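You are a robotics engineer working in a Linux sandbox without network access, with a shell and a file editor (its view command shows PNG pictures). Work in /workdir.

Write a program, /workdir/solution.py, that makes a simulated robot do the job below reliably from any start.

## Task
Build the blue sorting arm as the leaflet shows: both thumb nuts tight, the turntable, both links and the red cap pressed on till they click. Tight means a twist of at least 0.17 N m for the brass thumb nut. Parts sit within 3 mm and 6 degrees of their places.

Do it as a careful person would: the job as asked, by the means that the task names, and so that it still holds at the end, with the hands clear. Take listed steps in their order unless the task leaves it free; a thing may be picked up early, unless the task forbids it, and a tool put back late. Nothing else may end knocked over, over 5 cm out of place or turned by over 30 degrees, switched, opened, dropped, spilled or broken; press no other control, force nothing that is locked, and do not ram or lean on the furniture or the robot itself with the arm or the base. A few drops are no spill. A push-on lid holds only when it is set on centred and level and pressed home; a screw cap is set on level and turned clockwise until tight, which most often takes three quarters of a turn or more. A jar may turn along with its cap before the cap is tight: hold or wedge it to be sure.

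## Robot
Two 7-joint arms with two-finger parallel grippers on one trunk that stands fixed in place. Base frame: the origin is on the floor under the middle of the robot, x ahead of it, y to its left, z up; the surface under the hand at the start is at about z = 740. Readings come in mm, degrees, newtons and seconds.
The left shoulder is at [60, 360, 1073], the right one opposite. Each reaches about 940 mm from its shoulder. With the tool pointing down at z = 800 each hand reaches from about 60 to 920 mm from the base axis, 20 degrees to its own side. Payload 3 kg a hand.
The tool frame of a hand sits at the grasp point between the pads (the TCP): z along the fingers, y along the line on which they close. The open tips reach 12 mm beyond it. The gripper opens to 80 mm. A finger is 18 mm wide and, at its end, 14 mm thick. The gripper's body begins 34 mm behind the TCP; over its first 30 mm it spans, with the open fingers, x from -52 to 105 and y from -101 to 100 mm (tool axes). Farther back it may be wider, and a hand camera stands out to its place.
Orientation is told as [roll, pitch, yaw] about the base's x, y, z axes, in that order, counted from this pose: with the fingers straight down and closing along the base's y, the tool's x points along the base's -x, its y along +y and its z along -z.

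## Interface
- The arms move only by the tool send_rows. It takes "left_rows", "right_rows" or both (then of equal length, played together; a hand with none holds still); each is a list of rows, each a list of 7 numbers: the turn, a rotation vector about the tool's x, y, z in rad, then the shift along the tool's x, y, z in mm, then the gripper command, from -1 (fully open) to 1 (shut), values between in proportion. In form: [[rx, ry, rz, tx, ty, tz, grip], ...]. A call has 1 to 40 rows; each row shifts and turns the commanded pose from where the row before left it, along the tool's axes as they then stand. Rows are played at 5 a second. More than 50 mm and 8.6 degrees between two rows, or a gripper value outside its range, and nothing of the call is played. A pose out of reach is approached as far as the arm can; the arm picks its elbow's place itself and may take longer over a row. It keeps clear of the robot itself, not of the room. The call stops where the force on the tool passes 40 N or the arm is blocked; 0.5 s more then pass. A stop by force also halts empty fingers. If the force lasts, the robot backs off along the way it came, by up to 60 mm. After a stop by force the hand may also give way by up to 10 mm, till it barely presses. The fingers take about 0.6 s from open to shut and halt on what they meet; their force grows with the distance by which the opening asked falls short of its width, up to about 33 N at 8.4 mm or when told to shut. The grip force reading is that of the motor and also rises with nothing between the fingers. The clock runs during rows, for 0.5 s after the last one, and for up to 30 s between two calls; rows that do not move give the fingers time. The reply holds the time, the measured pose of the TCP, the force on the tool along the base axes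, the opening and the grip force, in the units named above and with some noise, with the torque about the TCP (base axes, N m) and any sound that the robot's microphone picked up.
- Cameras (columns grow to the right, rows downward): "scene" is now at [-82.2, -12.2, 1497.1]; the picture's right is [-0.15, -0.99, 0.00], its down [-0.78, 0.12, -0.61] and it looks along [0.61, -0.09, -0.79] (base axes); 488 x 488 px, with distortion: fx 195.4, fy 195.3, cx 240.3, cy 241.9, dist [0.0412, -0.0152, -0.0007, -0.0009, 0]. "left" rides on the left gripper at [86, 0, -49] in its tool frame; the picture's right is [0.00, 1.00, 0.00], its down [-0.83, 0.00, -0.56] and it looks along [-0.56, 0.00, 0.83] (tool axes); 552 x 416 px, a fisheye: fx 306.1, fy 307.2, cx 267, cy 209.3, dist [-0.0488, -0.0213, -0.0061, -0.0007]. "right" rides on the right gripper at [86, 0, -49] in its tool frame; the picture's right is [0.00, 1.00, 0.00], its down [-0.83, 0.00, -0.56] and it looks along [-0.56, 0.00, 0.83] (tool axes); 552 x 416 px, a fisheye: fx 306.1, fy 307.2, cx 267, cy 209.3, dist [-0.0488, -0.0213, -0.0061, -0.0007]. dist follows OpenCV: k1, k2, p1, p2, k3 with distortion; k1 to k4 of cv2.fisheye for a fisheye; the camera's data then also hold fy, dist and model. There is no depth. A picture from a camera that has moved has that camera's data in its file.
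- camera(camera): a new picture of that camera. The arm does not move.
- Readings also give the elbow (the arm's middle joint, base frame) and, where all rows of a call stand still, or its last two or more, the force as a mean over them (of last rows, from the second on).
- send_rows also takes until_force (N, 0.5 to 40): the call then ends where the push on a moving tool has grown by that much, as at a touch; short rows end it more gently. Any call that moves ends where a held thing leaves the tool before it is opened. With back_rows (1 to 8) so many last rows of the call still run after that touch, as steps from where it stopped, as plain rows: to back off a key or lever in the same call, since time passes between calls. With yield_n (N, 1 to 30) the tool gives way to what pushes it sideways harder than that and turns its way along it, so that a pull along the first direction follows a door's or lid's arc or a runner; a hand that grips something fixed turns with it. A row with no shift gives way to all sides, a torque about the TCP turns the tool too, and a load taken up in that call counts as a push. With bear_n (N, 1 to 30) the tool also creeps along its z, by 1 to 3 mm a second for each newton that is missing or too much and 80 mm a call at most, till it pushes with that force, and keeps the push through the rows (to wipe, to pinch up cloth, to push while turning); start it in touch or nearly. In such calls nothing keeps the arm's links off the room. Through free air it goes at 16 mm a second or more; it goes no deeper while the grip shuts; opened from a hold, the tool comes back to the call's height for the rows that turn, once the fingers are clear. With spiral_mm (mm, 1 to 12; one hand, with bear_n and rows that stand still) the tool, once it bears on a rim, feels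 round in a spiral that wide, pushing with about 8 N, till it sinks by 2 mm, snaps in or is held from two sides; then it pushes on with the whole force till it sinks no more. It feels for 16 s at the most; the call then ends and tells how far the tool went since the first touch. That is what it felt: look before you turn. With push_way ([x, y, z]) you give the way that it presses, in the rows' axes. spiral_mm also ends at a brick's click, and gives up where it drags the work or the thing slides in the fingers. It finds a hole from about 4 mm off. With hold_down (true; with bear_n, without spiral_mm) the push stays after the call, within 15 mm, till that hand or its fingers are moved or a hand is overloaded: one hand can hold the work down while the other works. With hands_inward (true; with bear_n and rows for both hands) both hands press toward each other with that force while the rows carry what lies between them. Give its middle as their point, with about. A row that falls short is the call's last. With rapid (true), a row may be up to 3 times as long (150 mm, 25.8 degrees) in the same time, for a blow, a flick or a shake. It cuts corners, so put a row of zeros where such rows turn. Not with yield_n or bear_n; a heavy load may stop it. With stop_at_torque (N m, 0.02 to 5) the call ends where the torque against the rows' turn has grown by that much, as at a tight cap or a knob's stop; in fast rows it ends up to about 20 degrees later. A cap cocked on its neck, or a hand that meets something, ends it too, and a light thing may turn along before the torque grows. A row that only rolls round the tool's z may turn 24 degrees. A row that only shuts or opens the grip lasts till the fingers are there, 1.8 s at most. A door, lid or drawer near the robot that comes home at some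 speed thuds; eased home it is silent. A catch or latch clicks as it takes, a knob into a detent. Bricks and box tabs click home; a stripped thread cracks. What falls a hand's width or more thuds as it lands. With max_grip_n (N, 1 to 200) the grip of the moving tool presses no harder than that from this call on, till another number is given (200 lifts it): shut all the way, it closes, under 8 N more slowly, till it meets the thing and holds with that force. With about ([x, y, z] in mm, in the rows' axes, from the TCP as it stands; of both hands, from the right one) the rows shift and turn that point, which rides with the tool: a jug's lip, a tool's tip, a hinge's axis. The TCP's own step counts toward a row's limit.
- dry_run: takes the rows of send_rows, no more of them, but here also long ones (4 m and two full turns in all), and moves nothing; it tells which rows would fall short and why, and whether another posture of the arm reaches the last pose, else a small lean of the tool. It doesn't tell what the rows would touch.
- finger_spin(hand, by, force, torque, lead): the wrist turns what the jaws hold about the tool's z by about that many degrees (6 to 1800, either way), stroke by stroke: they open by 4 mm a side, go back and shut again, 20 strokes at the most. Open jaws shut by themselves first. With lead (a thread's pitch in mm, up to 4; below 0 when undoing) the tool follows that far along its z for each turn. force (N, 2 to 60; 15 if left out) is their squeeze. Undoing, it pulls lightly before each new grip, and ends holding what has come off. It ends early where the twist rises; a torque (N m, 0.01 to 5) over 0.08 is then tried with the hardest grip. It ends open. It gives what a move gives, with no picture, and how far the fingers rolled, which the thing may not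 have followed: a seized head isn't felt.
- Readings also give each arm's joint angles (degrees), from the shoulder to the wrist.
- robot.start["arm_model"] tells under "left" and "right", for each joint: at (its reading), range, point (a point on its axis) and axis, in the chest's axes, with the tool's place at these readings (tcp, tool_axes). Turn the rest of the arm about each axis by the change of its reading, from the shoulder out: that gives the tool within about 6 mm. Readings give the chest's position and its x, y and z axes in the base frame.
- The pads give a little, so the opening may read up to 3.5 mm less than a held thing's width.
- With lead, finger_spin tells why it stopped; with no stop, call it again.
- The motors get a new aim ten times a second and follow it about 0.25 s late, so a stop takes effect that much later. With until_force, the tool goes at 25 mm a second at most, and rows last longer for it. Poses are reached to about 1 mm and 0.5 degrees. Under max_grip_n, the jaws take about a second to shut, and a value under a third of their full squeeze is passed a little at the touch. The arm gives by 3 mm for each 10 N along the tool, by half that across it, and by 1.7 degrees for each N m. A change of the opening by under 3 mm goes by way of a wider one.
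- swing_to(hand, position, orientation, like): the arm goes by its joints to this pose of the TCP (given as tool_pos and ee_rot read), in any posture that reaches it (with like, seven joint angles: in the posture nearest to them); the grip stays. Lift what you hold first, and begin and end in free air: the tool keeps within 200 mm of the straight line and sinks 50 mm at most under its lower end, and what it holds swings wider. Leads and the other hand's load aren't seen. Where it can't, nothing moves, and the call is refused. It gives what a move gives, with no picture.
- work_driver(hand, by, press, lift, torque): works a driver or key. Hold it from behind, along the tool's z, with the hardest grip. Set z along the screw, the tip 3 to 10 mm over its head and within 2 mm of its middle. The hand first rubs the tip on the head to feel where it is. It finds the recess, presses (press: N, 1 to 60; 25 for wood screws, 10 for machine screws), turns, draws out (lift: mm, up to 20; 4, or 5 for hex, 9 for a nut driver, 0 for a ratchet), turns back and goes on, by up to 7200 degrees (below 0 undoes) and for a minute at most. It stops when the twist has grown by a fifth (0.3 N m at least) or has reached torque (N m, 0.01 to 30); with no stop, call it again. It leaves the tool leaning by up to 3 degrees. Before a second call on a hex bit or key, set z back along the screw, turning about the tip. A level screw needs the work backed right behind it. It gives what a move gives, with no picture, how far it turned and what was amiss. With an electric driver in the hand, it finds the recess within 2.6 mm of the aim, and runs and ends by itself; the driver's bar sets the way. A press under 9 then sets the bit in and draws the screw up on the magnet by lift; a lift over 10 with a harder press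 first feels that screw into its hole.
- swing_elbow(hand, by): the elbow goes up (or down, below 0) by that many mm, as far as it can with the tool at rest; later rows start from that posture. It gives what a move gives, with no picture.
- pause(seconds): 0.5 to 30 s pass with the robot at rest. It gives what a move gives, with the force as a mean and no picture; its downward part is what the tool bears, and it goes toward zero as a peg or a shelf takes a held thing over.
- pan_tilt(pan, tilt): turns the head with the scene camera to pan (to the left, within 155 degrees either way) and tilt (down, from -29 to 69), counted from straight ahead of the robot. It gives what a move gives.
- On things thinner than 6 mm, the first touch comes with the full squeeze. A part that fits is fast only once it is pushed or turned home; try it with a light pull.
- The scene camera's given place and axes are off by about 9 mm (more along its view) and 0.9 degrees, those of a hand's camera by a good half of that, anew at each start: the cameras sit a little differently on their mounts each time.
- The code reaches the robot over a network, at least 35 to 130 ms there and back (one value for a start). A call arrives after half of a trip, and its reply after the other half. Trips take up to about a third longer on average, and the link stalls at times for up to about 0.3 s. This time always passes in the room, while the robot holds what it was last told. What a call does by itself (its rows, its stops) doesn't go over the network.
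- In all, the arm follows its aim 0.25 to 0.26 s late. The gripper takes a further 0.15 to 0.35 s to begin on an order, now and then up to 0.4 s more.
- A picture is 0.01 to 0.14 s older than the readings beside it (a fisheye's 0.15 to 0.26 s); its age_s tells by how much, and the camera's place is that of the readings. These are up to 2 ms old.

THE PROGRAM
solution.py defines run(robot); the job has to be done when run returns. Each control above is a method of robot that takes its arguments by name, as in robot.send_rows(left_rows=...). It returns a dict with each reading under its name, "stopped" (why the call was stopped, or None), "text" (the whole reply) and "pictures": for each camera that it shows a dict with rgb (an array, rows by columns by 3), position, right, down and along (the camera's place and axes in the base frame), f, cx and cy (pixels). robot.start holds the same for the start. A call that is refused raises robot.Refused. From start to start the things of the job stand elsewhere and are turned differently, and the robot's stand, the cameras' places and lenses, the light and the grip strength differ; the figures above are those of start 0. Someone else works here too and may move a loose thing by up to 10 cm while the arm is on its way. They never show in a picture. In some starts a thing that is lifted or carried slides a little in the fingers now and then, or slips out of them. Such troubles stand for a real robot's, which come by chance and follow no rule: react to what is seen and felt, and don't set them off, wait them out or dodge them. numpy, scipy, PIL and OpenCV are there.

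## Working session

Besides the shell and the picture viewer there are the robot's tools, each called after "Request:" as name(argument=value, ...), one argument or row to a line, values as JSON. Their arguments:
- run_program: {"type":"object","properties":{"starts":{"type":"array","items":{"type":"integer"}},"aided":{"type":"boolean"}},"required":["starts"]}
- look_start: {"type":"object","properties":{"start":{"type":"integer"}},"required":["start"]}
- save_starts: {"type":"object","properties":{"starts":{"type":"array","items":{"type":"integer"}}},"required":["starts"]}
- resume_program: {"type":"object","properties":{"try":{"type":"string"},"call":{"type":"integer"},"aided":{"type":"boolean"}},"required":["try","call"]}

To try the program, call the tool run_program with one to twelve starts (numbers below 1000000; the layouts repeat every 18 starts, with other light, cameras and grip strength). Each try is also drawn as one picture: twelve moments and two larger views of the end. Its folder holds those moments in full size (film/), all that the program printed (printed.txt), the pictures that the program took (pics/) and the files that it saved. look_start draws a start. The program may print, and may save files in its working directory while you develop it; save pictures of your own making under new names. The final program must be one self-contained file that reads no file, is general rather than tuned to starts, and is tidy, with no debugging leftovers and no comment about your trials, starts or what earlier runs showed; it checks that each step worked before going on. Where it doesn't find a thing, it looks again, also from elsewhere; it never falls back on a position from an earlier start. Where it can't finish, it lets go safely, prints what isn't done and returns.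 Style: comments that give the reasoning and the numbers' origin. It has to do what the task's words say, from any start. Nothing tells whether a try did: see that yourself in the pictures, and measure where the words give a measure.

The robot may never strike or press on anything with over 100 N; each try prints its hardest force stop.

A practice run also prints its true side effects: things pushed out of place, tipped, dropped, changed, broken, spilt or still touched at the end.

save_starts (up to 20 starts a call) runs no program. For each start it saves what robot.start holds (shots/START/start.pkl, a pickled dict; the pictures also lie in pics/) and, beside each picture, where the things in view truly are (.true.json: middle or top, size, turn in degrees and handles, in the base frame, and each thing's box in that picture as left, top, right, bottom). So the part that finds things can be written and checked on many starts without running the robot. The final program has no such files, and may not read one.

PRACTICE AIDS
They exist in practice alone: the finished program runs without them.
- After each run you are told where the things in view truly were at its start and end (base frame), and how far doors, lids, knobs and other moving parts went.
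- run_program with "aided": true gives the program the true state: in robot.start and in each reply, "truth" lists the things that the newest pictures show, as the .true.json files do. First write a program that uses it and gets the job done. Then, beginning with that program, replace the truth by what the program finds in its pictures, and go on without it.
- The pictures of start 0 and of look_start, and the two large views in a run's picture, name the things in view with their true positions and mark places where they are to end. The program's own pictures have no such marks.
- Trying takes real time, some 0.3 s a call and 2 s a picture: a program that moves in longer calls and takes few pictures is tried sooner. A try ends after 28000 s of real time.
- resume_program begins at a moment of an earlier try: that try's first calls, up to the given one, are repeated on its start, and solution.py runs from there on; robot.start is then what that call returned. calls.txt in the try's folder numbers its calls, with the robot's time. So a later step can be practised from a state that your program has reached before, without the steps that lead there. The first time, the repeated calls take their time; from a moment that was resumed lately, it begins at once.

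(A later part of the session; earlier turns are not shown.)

View /workdir/runs/020_start23/film.png

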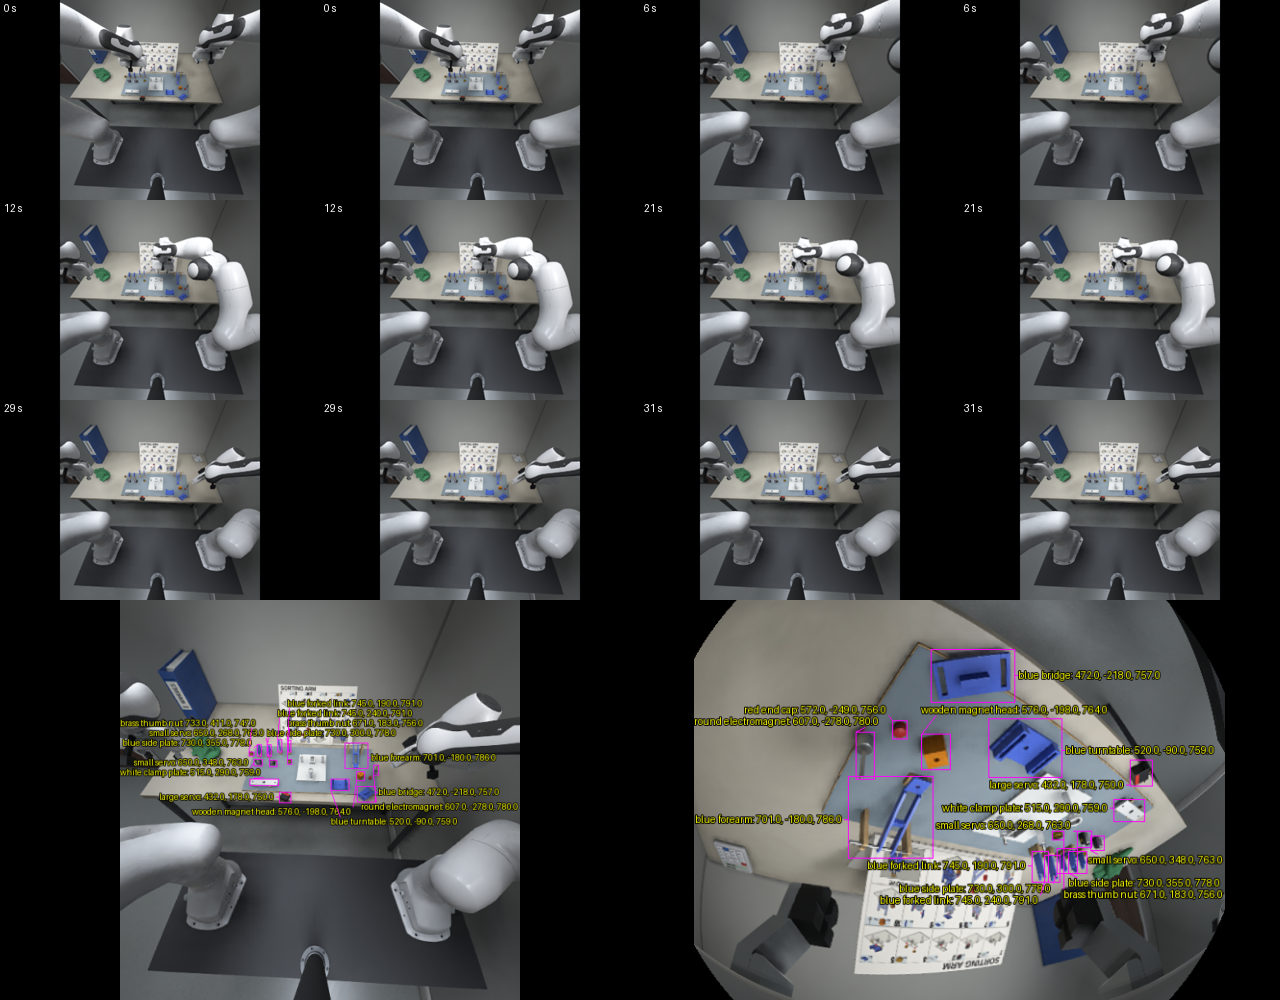

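```bash
cd /workdir; wc -l src/*; cat build.sh; cat src/0* src/10_* src/20_*
```

```text
   276 src/10_geometry.py
   255 src/20_kit.py
   214 src/30_arm.py
   143 src/40_room.py
   232 src/50_camera.py
   160 src/55_find.py
   274 src/60_eyes.py
   119 src/70_grips.py
    95 src/75_plan.py
   213 src/80_job.py
  1981 total
#!/bin/sh
# ./build.sh [extra dev files]  -> solution.py (and dev/sol.py for offline use)
cd /workdir
python3 - "$@" <<'P'
import glob,sys
body='\n\n\n'.join(open(f).read().strip('\n') for f in sorted(glob.glob('src/*.py')))+'\n'
open('dev/sol.py','w').write(body)
open('solution.py','w').write(body+''.join('\n\n'+open(f).read() for f in sys.argv[1:]))
P
python3 -m py_compile solution.py
"""Build the blue sorting arm as its leaflet shows.

The hand cameras are first calibrated on the kit's base.  Then each part, in the leaflet's order,
is found and measured by fitting its model to the pictures, carried with a grip that is clear at
both ends, felt into its place, and looked at again.  A part that lies the wrong way up is first
set down the right way; one that slid, fell or did not go home is found and fitted anew.

Lengths are in mm, angles in degrees, forces in N.  A pose is a 4 x 4 matrix in the base frame.
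"""
import functools
import itertools
import math

import cv2
import numpy as np
from scipy.spatial import ConvexHull, cKDTree
from scipy.spatial.transform import Rotation


class Trouble(Exception):
    """An attempt has failed; after a fresh look another may succeed."""


# --------------------------------------------------------------------------------------------
# Poses
# --------------------------------------------------------------------------------------------

X, Y, Z = np.eye(3)
SAME = np.eye(4)


def norm(v):
    return np.linalg.norm(v, axis=-1)


def unit(v):
    v = np.asarray(v, float)
    return v / (norm(v)[..., None] + 1e-12)


def angle(a, b):
    return np.degrees(np.arccos(np.clip((unit(a) * unit(b)).sum(-1), -1, 1)))


def bearing(v):
    return np.degrees(np.arctan2(v[..., 1], v[..., 0]))


def frame(axes=None, place=(0, 0, 0)):
    pose = np.eye(4)
    if axes is not None:
        pose[:3, :3] = axes
    pose[:3, 3] = place
    return pose


def shift(*place):
    return frame(None, place if len(place) == 3 else place[0])


def spin(axis, degrees, about=(0, 0, 0)):
    axes = Rotation.from_rotvec(unit(axis) * math.radians(degrees)).as_matrix()
    return frame(axes, about - axes @ about)


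def align(a, b, about=(0, 0, 0)):
    """The smallest turn that takes direction a to b."""
    axis = np.cross(unit(a), unit(b))
    if norm(axis) < 1e-6:
        axis = np.cross(a, X if abs(unit(a)[0]) < 0.9 else Y)
    return spin(axis, angle(a, b), about)


def inv(pose):
    return frame(pose[:3, :3].T, -pose[:3, :3].T @ pose[:3, 3])


def apply(pose, points):
    return np.asarray(points) @ pose[:3, :3].T + pose[:3, 3]


def moved(poses, points):
    """Points under many poses at once."""
    return points @ poses[..., :3, :3].swapaxes(-1, -2) + poses[..., None, :3, 3]


def twist(v):
    """Pose from a shift and a rotation vector (rad); untwist is the reverse."""
    return frame(Rotation.from_rotvec(v[3:]).as_matrix(), v[:3])


def untwist(pose):
    return np.r_[pose[:3, 3], Rotation.from_matrix(pose[:3, :3]).as_rotvec()]


def apart(a, b, point=(0, 0, 0)):
    """Distance (of a point that rides with them) and angle between two poses."""
    cosine = (np.trace(a[:3, :3].T @ b[:3, :3]) - 1) / 2
    return norm(apply(a, point) - apply(b, point)), math.degrees(math.acos(np.clip(cosine, -1, 1)))


def between(a, b, step, turn=8.0):
    """Poses on the straight way from a to b, without a, at most step mm and turn degrees apart."""
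    way = untwist(inv(a) @ b)
    count = max(1, math.ceil(max(norm(way[:3]) / step, math.degrees(norm(way[3:])) / turn)))
    return [a @ twist(way * k / count) for k in range(1, count + 1)]


# --------------------------------------------------------------------------------------------
# Shapes: unions of convex prisms with holes
# --------------------------------------------------------------------------------------------

class Solid:
    """A convex body between two outlines.  Paint only adds edges and colour to a face."""

    def __init__(self, low, high, colour=None, holes=(), smooth=False, paint=False):
        self.low, self.high, self.colour = low, high, colour
        self.holes, self.smooth, self.paint = holes, smooth, paint
        self.corners = np.vstack([low, high])
        end = np.cross(low[1] - low[0], low[2] - low[1])
        normals = unit(np.vstack([np.cross(np.roll(low, -1, 0) - low, high - low), end, end]))
        on = np.vstack([low, low[:1], high[:1]])
        normals *= np.sign(((on - self.corners.mean(0)) * normals).sum(1))[:, None]
        self.planes = np.c_[normals, (normals * on).sum(1)]

    def edges(self, step):
        """Points along the edges, each with the edge's direction."""
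        found = [np.zeros((0, 6))]
        if self.smooth:
            for ring in (self.low, self.high):
                middle = ring.mean(0)
                u, v = ring[0] - middle, ring[len(ring) // 4] - middle
                count = max(8, round(2 * math.pi * norm(u) / step))
                a = (np.arange(count)[:, None] + 0.5) * 2 * math.pi / count
                found.append(np.c_[middle + u * np.cos(a) + v * np.sin(a),
                                   unit(v * np.cos(a) - u * np.sin(a))])
            return np.vstack(found)
        ends = np.vstack([np.roll(self.low, -1, 0), np.roll(self.high, -1, 0), self.high])
        for a, b in zip(np.vstack([self.low, self.high, self.low]), ends):
            count = max(round(norm(b - a) / step), int(norm(b - a) > 2.2))
            along = (np.arange(count)[:, None] + 0.5) / max(count, 1)
            found.append(np.c_[a + (b - a) * along, np.tile(unit(b - a), (count, 1))])
        return np.vstack(found)

    def outline(self):
        """Corners, with points between them on long edges, which a fisheye bends."""
        return np.vstack([self.corners, self.edges(15.0)[:, :3]])

    def skin(self, step):
        """Points on all faces and edges."""
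        def spread(a, b):
            count = math.ceil(np.max(norm(b - a)) / step) + 1
            return np.linspace(a, b, count).reshape(-1, 3)

        rims = [spread(ring, np.roll(ring, -1, 0)) for ring in (self.low, self.high)]
        return np.vstack([spread(*rims)] + [spread(rim, rim.mean(0) + 0 * rim) for rim in rims])


def prism(outline, start, end, axis='z', colour=None, **more):
    """An outline drawn out along an axis: (x, y) along z, (x, z) along y."""
    order = {'z': [0, 1, 2], 'y': [0, 2, 1]}[axis]
    low, high = (np.c_[outline, np.full(len(outline), float(h))][:, order] for h in (start, end))
    return Solid(low, high, colour, **more)


def box(xs, ys, zs, colour=None, **more):
    """Each extent is a pair of limits, or a width about zero."""
    (x0, x1), (y0, y1), zs = (sorted(v) if np.ndim(v) else (-v / 2, v / 2) for v in (xs, ys, zs))
    return prism([(x0, y0), (x1, y0), (x1, y1), (x0, y1)], *zs, 'z', colour, **more)


def rod(diameter, start, end, colour=None, at=(0, 0), axis='z', **more):
    a = np.linspace(0, 2 * math.pi, 24 if diameter > 12 else 12, endpoint=False)
    ring = np.c_[np.cos(a), np.sin(a)] * diameter / 2 + at
    return prism(ring, start, end, axis, colour, smooth=True, **more)


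def around(middle, width):
    return middle - width / 2, middle + width / 2


def thin(points, cell):
    """One point of each cell of a grid."""
    return points[np.unique(np.round(points / cell).astype(int), axis=0, return_index=True)[1]]


class Shape:
    """Solids together, with what the cameras and the collision tests need of them.

    step: the spacing of points on its edges.  contrast: the slope, in grey levels a pixel, from
    which an edge counts in full; grain makes slopes of up to 3.
    """

    def __init__(self, solids, step=2.0, contrast=10):
        self.solids, self.step, self.contrast = solids, step, contrast
        self.bodies = [s for s in solids if not s.paint]
        self.holes = [(i, hole) for i, body in enumerate(self.bodies) for hole in body.holes]
        every = self.bodies + [hole for _, hole in self.holes]
        self.planes = np.vstack([s.planes for s in every])
        self.first = np.cumsum([0] + [len(s.planes) for s in every])[:-1]
        self.sign = np.where(np.arange(len(self.planes)) < sum(len(s.planes) for s in self.bodies), 1, -1)
        self.corners = np.vstack([s.corners for s in self.bodies])
        self.low, self.high = self.corners.min(0), self.corners.max(0)
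        self.middle = (self.low + self.high) / 2
        self.radius = norm(self.corners - self.middle).max()

    def inside(self, points):
        within = np.maximum.reduceat(points @ self.planes[:, :3].T - self.planes[:, 3], self.first, 1) < 1e-6
        for j, (i, _) in enumerate(self.holes, len(self.bodies)):
< truncated lines 268-315 >
...k([self.edges] + [np.c_[middle + radius * (unit(out) * near + k * side), axis]
                                         for k in (1, -1)])

    def aspects(self):
        """Directions all round the shape; for each, 64 of the lines seen from there, and their full count."""
        k = np.arange(200) + 0.5
        ways = np.c_[np.sqrt(1 - (k / 100 - 1) ** 2)[:, None] * np.c_[np.cos(2.4 * k), np.sin(2.4 * k)], k / 100 - 1]
        seen = [lines[~self.hides(lines[:, :3], eye)]
                for eye in self.middle + ways * (200 + self.radius) for lines in [self.lines(eye)]]
        return (ways, np.array([s[np.linspace(0, len(s) - 1, 64).astype(int)] for s in seen]),
                np.array([len(s) for s in seen]))

    def cloud(self):
        """Points on the surface, dense along the edges, for collision tests.  Slabs add edges only."""
        faces = [thin(s.skin(3.0), 5.0) for s in self.bodies if np.sort(np.ptp(s.corners, axis=0))[1] < 100]
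        edges = [s.edges(2.5)[:, :3] for s in self.bodies]
        return thin(np.vstack([self.corners] + edges + faces), 1.6)
# --------------------------------------------------------------------------------------------
# The kit.  Sizes were measured in close pictures of the parts.  Each part is drawn as it stands
# in the finished arm, with its origin underneath: x runs from the rest post to the large servo,
# y along the two studs.
# --------------------------------------------------------------------------------------------

TABLE = 740.0   # from the task
MAT = 9.0       # thickness of the board on which the kit is laid out
BOTH = (1, -1)

BASE = Shape([box((-130, 60), 150, (0, 8), 'white'),
              box(around(10, 48.7), 28.6, (8, 21), 'white', holes=[box(around(10, 41), 21.4, (8, 21))]),
              *[rod(13.8, 8, 44, 'white', (0, 56 * k)) for k in BOTH],
              *[rod(6, 44, 60, 'steel', (0, 56 * k)) for k in BOTH],
              rod(11.8, 8, 55, 'white', (-110, 0)),
              rod(27, 55, 65.5, 'white', (-110, 0), holes=[rod(21, 59, 65.5, None, (-110, 0))])], 3.0)


def slotted_rack(x, y, size, slot):
    return box(around(x, size[0]), around(y, size[1]), (0, size[2]), 'wood',
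               holes=[box(around(x, slot[0]), around(y, slot[1]), (0, size[2]))])


# The board and its racks, about the place where the base stands on it.
BOARD = Shape([box((-200, 130), 680, (-MAT, 0), 'board')], 10.0)
RACKS = Shape([*[slotted_rack(60, y, (59.5, 16.3, 11.6), (50.7, 7.7)) for y in (300, 245)],
               *[slotted_rack(75, y, (29.2, 17.2, 19.7), (20.8, 8.6)) for y in (185, 135)],
               *[box(around(-155, 50), around(235 + 35 * k, 7.7), (0, 8), 'wood') for k in BOTH],
               box(around(-20, 21.5), around(-235, 36), (0, 8), 'wood'),
               *[box(around(90, 21.5), around(-235 + 38 * k, 8), (0, 65), 'wood',
                     holes=[box(around(90, 8), around(-235 + 38 * k, 8), (58, 65))]) for k in BOTH]], 3.0)

# The leaflet, about the middle of its foot; it leans back by 30 degrees.
LEAFLET = Shape([box((0, 3), 424, (0, 340), 'white')], 10.0)
LEAFLET_LEAN = spin(Y, 30)


class Kind:
    """A kind of part.

    spins: into how many equal steps its symmetry about z divides a turn (12 stands for round).
    flips: whether it is the same upside down.
    holds: where the pads can take it: (point, closing axis, width, cost).
    """

    def __init__(self, name, colour, solids, holds, spins=1, flips=False, **looks):
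        self.name, self.colour, self.holds = name, colour, holds
        self.shape, self.round = Shape(solids, **looks), spins == 12
        overs = [SAME, spin(Y, 180, self.shape.middle)] if flips else [SAME]
        self.alike = np.array([over @ spin(Z, 360 * k / spins) for over in overs for k in range(spins)])

    def centre(self):
        """Centre of gravity; steel weighs about six times as much as the plastics."""
        mass = [ConvexHull(s.corners).volume * (6 if s.colour == 'steel' else 1) for s in self.shape.bodies]
        return np.average([s.corners.mean(0) for s in self.shape.bodies], axis=0, weights=mass)

    def rests(self):
        """The poses in which the part lies still on the plane z = 0, the upright one first."""
        found = []
        planes = ConvexHull(self.shape.corners).equations
        for down in planes[np.argsort(planes[:, 2]), :3]:
            if self.round:
                down = np.array([math.hypot(*down[:2]), 0, down[2]])
            if any(angle(self.alike[:, :3, :3] @ down, -pose[2, :3]).min() < 12 for pose in found):
                continue
            pose = self.grounded(align(down, -Z))
            if self.footing(pose) > 0.1 * apply(pose, self.centre)[2]:
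                found.append(pose)
        return found

    def lies(self):
        """The poses in which it may be found, and their lean: at rest, or propped on an edge, at any yaw."""
        most = min(54, 900 / self.shape.radius)   # the board's edge props a small part more steeply
        leans = [(0, 0), *itertools.product(np.linspace(0, most, round(most / 18) + 1)[1:], range(0, 360, 60))]
        poses = [self.grounded(spin(spin(Z, toward)[:3, 0], lean) @ rest)
                 for rest in self.rests for lean, toward in leans]
        yaws = np.array([spin(Z, yaw) for yaw in range(0, 360, 10)])
        return ((yaws[:, None] @ np.array(poses)).reshape(-1, 4, 4),
                np.tile([lean for lean, _ in leans], len(yaws) * len(self.rests)))

    def marrow(self):
        """Points inside the solids that have the part's main colour."""
        points = np.random.default_rng(0).uniform(self.shape.low, self.shape.high, (4000, 3))
        return points[Shape([s for s in self.shape.bodies if s.colour == self.colour]).inside(points)][:24]

    def grounded(self, pose):
        """The pose moved so that the centre of gravity is over the origin and the part touches z = 0."""
        centre = apply(pose, self.centre)
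        return shift(-centre[0], -centre[1], -apply(pose, self.shape.corners)[:, 2].min()) @ pose

    def footing(self, pose):
        """How far the centre of gravity lies within the footprint of a grounded pose."""
        corners = apply(pose, self.shape.corners)
        feet = corners[corners[:, 2] < 0.5, :2]
        return -ConvexHull(np.vstack([feet + d for d in 0.01 * np.eye(3, 2)])).equations[:, 2].max()

    def steepness(self, pose):
        """By how many degrees the part's axis is off upright."""
        return angle(self.alike[:, :3, 2] @ pose[:3, :3].T, Z).min()

    def rolled(self, pose):
        """A round part's pose, turned about its axis so that its y is level, as in its rests."""
        return pose @ spin(Z, bearing(-pose[2, :3])) if self.round else pose

    def levelled(self, pose):
        """The pose tipped about the centre of gravity to the nearest rest."""
        pose = self.rolled(pose)
        downs = np.array([pose[:3, :3] @ same[:3, :3] @ -rest[2, :3] for rest in self.rests for same in self.alike])
        return align(downs[downs[:, 2].argmin()], -Z, apply(pose, self.centre)) @ pose

    def nearest(self, pose, to):
        """Of the poses that put the part just where pose does, the one most like another."""
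        options = pose @ self.alike
        best = options[np.argmax((options[:, :3, :3] * to[:3, :3]).sum((1, 2)))]
        if self.round:
            turn = best[:3, :3].T @ to[:3, :3]
            best = best @ spin(Z, math.degrees(math.atan2(turn[1, 0] - turn[0, 1], turn[0, 0] + turn[1, 1])))
        return best


SERVO = Kind('large servo', 'black',
             [box((-10, 30), 20, (0, 36), 'black'), box((-17, 37), 20, (27, 29.5), 'black'),
              rod(11, 36, 41, 'black'), box(6, 6, (41, 47.5), 'brass'),
              *[box((-8, 28), (10 * k, 10.3 * k), (2, 12), 'red', paint=True) for k in BOTH]],
             [((10, 0, 28), Y, 20, 0), ((10, 0, 18), Y, 20, 0.5), ((10, 0, 14), X, 40, 1),
              ((10, 0, 28.2), X, 54, 1), ((19, 0, 18), Z, 36, 2)])

PLATE = Kind('clamp plate', 'white',
             [box(36, 136, (0, 5), 'white', holes=[rod(14, 0, 5), *[rod(6.7, 0, 5, None, (0, 56 * k)) for k in BOTH]])],
             [((0, 0, 2.5), X, 36, 0), ((0, 20.5, 2.5), X, 36, 0.5), ((0, 40, 2.5), X, 36, 1.5),
              ((8, 25, 2.5), Z, 5, 3)], spins=2, flips=True, step=3.0)

NUT = Kind('thumb nut', 'brass',
           [rod(d, *zs, 'brass', holes=[rod(6.3, *zs)]) for d, zs in ((14.5, (0, 4.6)), (24.5, (4.6, 14.2)))],
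           [((0, 0, 9.4), Y, 24.5, 0), ((0, 0, 7), Z, 14.2, 3)], spins=12)

TURNTABLE = Kind('turntable', 'blue',
                 [box(55.7, 84, (0, 6), 'blue', holes=[box(6.5, 6.5, (0, 6))]),
                  *[box(55.7, around(32 * k, 12.5), (6, 20), 'blue', holes=[box(49, around(32 * k, 5.8), (6, 20))])
                    for k in BOTH]],
                 [((0, 0, 3), X, 56, 0), ((0, 32, 10), X, 56, 3), ((0, 32, 15), Y, 12.8, 3),
                  ((18, 0, 3), Z, 6, 4)], spins=2, step=3.0)

SIDE = Kind('side plate', 'blue',
            [box(48, 5, (0, 17.6), 'blue'), *[box((7 * k, 24 * k), 5, (17.6, 47), 'blue') for k in BOTH],
             *[box((7 * k, 17.8 * k), 5, (47, 57.5), 'blue') for k in BOTH]],
            [((0, 0, 38), X, 48, 0), ((0, 0, 28), X, 48, 0.3), ((15.5, 0, 40), Y, 5, 1.5)], spins=2)

SMALL = Kind('small servo', 'black',
             [box(12.8, (-15.7, 11.2), (0, 28.5), 'black'),
              *[box((6.4 * k, 11.3 * k), (2.9 * j, 5.4 * j), (0, 28.5), 'white') for k in BOTH for j in BOTH],
              rod(11.5, 11.2, 15.3, 'black', (0, 22), 'y'), box(5.7, (15.3, 20.7), around(22, 5.7), 'brass')],
             [((0, -11.5, 20), X, 13, 0), ((0, -11.5, 12), X, 13, 0.5), ((0, 2.5, 22), Y, 36.8, 1.5),
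              ((0, 0, 14), X, 23, 2), ((0, -3, 14.3), Z, 28.8, 2)])

BRIDGE = Kind('bridge', 'blue',
              [box(48, 79, (0, 5), 'blue', holes=[box(37, around(32 * k, 6), (0, 5)) for k in BOTH]),
               box(10, 30, (5, 17), 'blue')],
              [((0, 0, 12), X, 10, 0), ((0, 0, 12), Y, 30, 0.5), ((0, 0, 2.5), X, 48, 1.5),
               ((15, 0, 2.5), Z, 5, 4)], spins=2, step=3.0)

# The link is pressed on at its hole, so a grip costs the more the farther it is from there.
# It looks the same from both sides, but keeps facing the way it was laid out.
LINK = Kind('link', 'blue',
            [box(18, 6, (0, 71), 'blue', holes=[prism([(-3.4, 5.6), (3.4, 5.6), (3.4, 12.4), (-3.4, 12.4)], -3, 3, 'y')]),
             *[prism([(2.7 * k, 71), (9 * k, 71), (9 * k, 84), (5.7 * k, 84)], -3, 3, 'y', 'blue') for k in BOTH]],
            [*[((0, 0, z), Y, 6, z / 20 - 2) for z in (46, 52, 60)],
             *[((0, 0, z), X, 18, z / 12) for z in (12, 24, 36, 48, 60)]])

MAGNET = Kind('electromagnet', 'steel', [rod(20, 0, 20, 'steel'), rod(5, 20, 62.5, 'steel')],
              [((0, 0, 34), Y, 5, 0), ((0, 0, 44), Y, 5, 0.5), ((0, 0, 13), Y, 20, 0)],
              spins=12)

HEAD = Kind('wooden head', 'orange', [box(26, 26, (0, 30), 'orange', holes=[rod(6.2, 0, 30)])],
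            [((0, 0, 20), Y, 26, 0), ((0, 0, 14), Y, 26, 0.2), ((4, 0, 15), Z, 30, 3)], spins=4, flips=True)

FOREARM = Kind('forearm', 'blue',
               [box(30, 28, (0, 4.5), 'blue', holes=[rod(6.5, 0, 4.5)]), box((60, 70), 20, (24.5, 32), 'blue'),
                *[prism([(15, 0), (117, 46), (117, 59), (15, 10)], 10 * k, 14 * k, 'y', 'blue') for k in BOTH],
                rod(4.5, -62, 62, 'steel', (109.7, 52), 'y')],
               [((65, 0, 28.5), Y, 28, 0), ((80, 0, 36), Y, 28, 0.5), ((48, 0, 20.5), Y, 28, 1)], step=3.0)

# The gloss on the cap's dome must not pass for the hole in its underside, hence the high contrast.
CAP = Kind('red cap', 'red', [rod(15.7, 0, 12.7, 'red', holes=[rod(5.5, 0, 10)])],
           [((0, 0, 7), Y, 16, 0), ((0, 0, 6.5), Z, 13.4, 3)], spins=12, contrast=26)


class Thing:
    """A shape at a pose; the pose is None while it is not known."""

    def __init__(self, shape, pose=None):
        self.shape, self.pose = shape, pose

    @property
    def middle(self):
        return apply(self.pose, self.shape.middle)

    @property
    def bottom(self):
        return apply(self.pose, self.shape.corners)[:, 2].min()

    @property
    def marks(self):
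        """A few points spread over its edges."""
        return apply(self.pose, thin(self.shape.edges[:, :3], self.shape.radius / 3))


class Part(Thing):
    """One part and how it is fitted.

    place: its pose on the base; rack: its pose on the board as the kit is laid out, if it has one.
    way, lead: the direction in which it goes home, and for how far it is guided on that way.
    mates: the parts that decide where it goes, since they have some play on the base.
    thread: how much of the way it has to be screwed.
    """

    def __init__(self, kind, place, lead, mates=(), rack=None, way=-Z, clicks=False, side=0, thread=0):
        super().__init__(kind.shape)
        self.kind, self.place, self.lead, self.mates = kind, place, lead, mates
        self.rack, self.way, self.clicks, self.thread = rack, way, clicks, thread
        self.name = ('', 'left ', 'right ')[side] + kind.name
        self.fitted = False     # it sits in its place
        self.last_seen = None   # where to look first when its pose is not known
        self.missing = False    # it has been sought in vain

    def lose(self, place=None):
        self.last_seen = self.middle if place is None else place
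        self.pose, self.fitted, self.missing = None, False, False


def leaflet_steps():
    """The parts in the leaflet's order.  Heights add up from the sizes above."""
    def facing(k):
        return spin(Z, 0 if k > 0 else 180)

    servo = Part(SERVO, shift(0, 0, 8), 13)
    plate = Part(PLATE, shift(0, 0, 44), 17, rack=shift(-155, 235, 8))
    nuts = [Part(NUT, shift(0, 56 * k, 49), 12, side=k, thread=6) for k in BOTH]
    turntable = Part(TURNTABLE, shift(0, 0, 50), 6, [servo], clicks=True)
    sides = [Part(SIDE, shift(0, 32 * k, 56), 14, [turntable], shift(60, y, 0), side=k)
             for k, y in ((-1, 245), (1, 300))]
    smalls = [Part(SMALL, shift(0, 32 * k, 74) @ facing(k), 40, [side], shift(-20, y, 0) @ facing(k), side=k)
              for k, y, side in zip((-1, 1), (215, 290), sides)]
    bridge = Part(BRIDGE, shift(0, 0, 103), 11, sides)
    links = [Part(LINK, shift(0, 50.5 * k, 87), 6, [small], shift(75, y, 0), -k * Y, True, k)
             for k, y, small in zip((-1, 1), (135, 185), smalls)]
    magnet = Part(MAGNET, shift(-110, 0, 59), 7)
    head = Part(HEAD, shift(-110, 0, 79), 43, [magnet])
    forearm = Part(FOREARM, shift(-110, 0, 109), 13, [magnet], shift(-20, -235, 8))
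    cap = Part(CAP, shift(-110, 0, 113.5), 9, [magnet], clicks=True)
    return [servo, plate, *nuts, turntable, *sides, *smalls, bridge, *links, magnet, head, forearm, cap]cat: 'src/0*': No such file or directory
```

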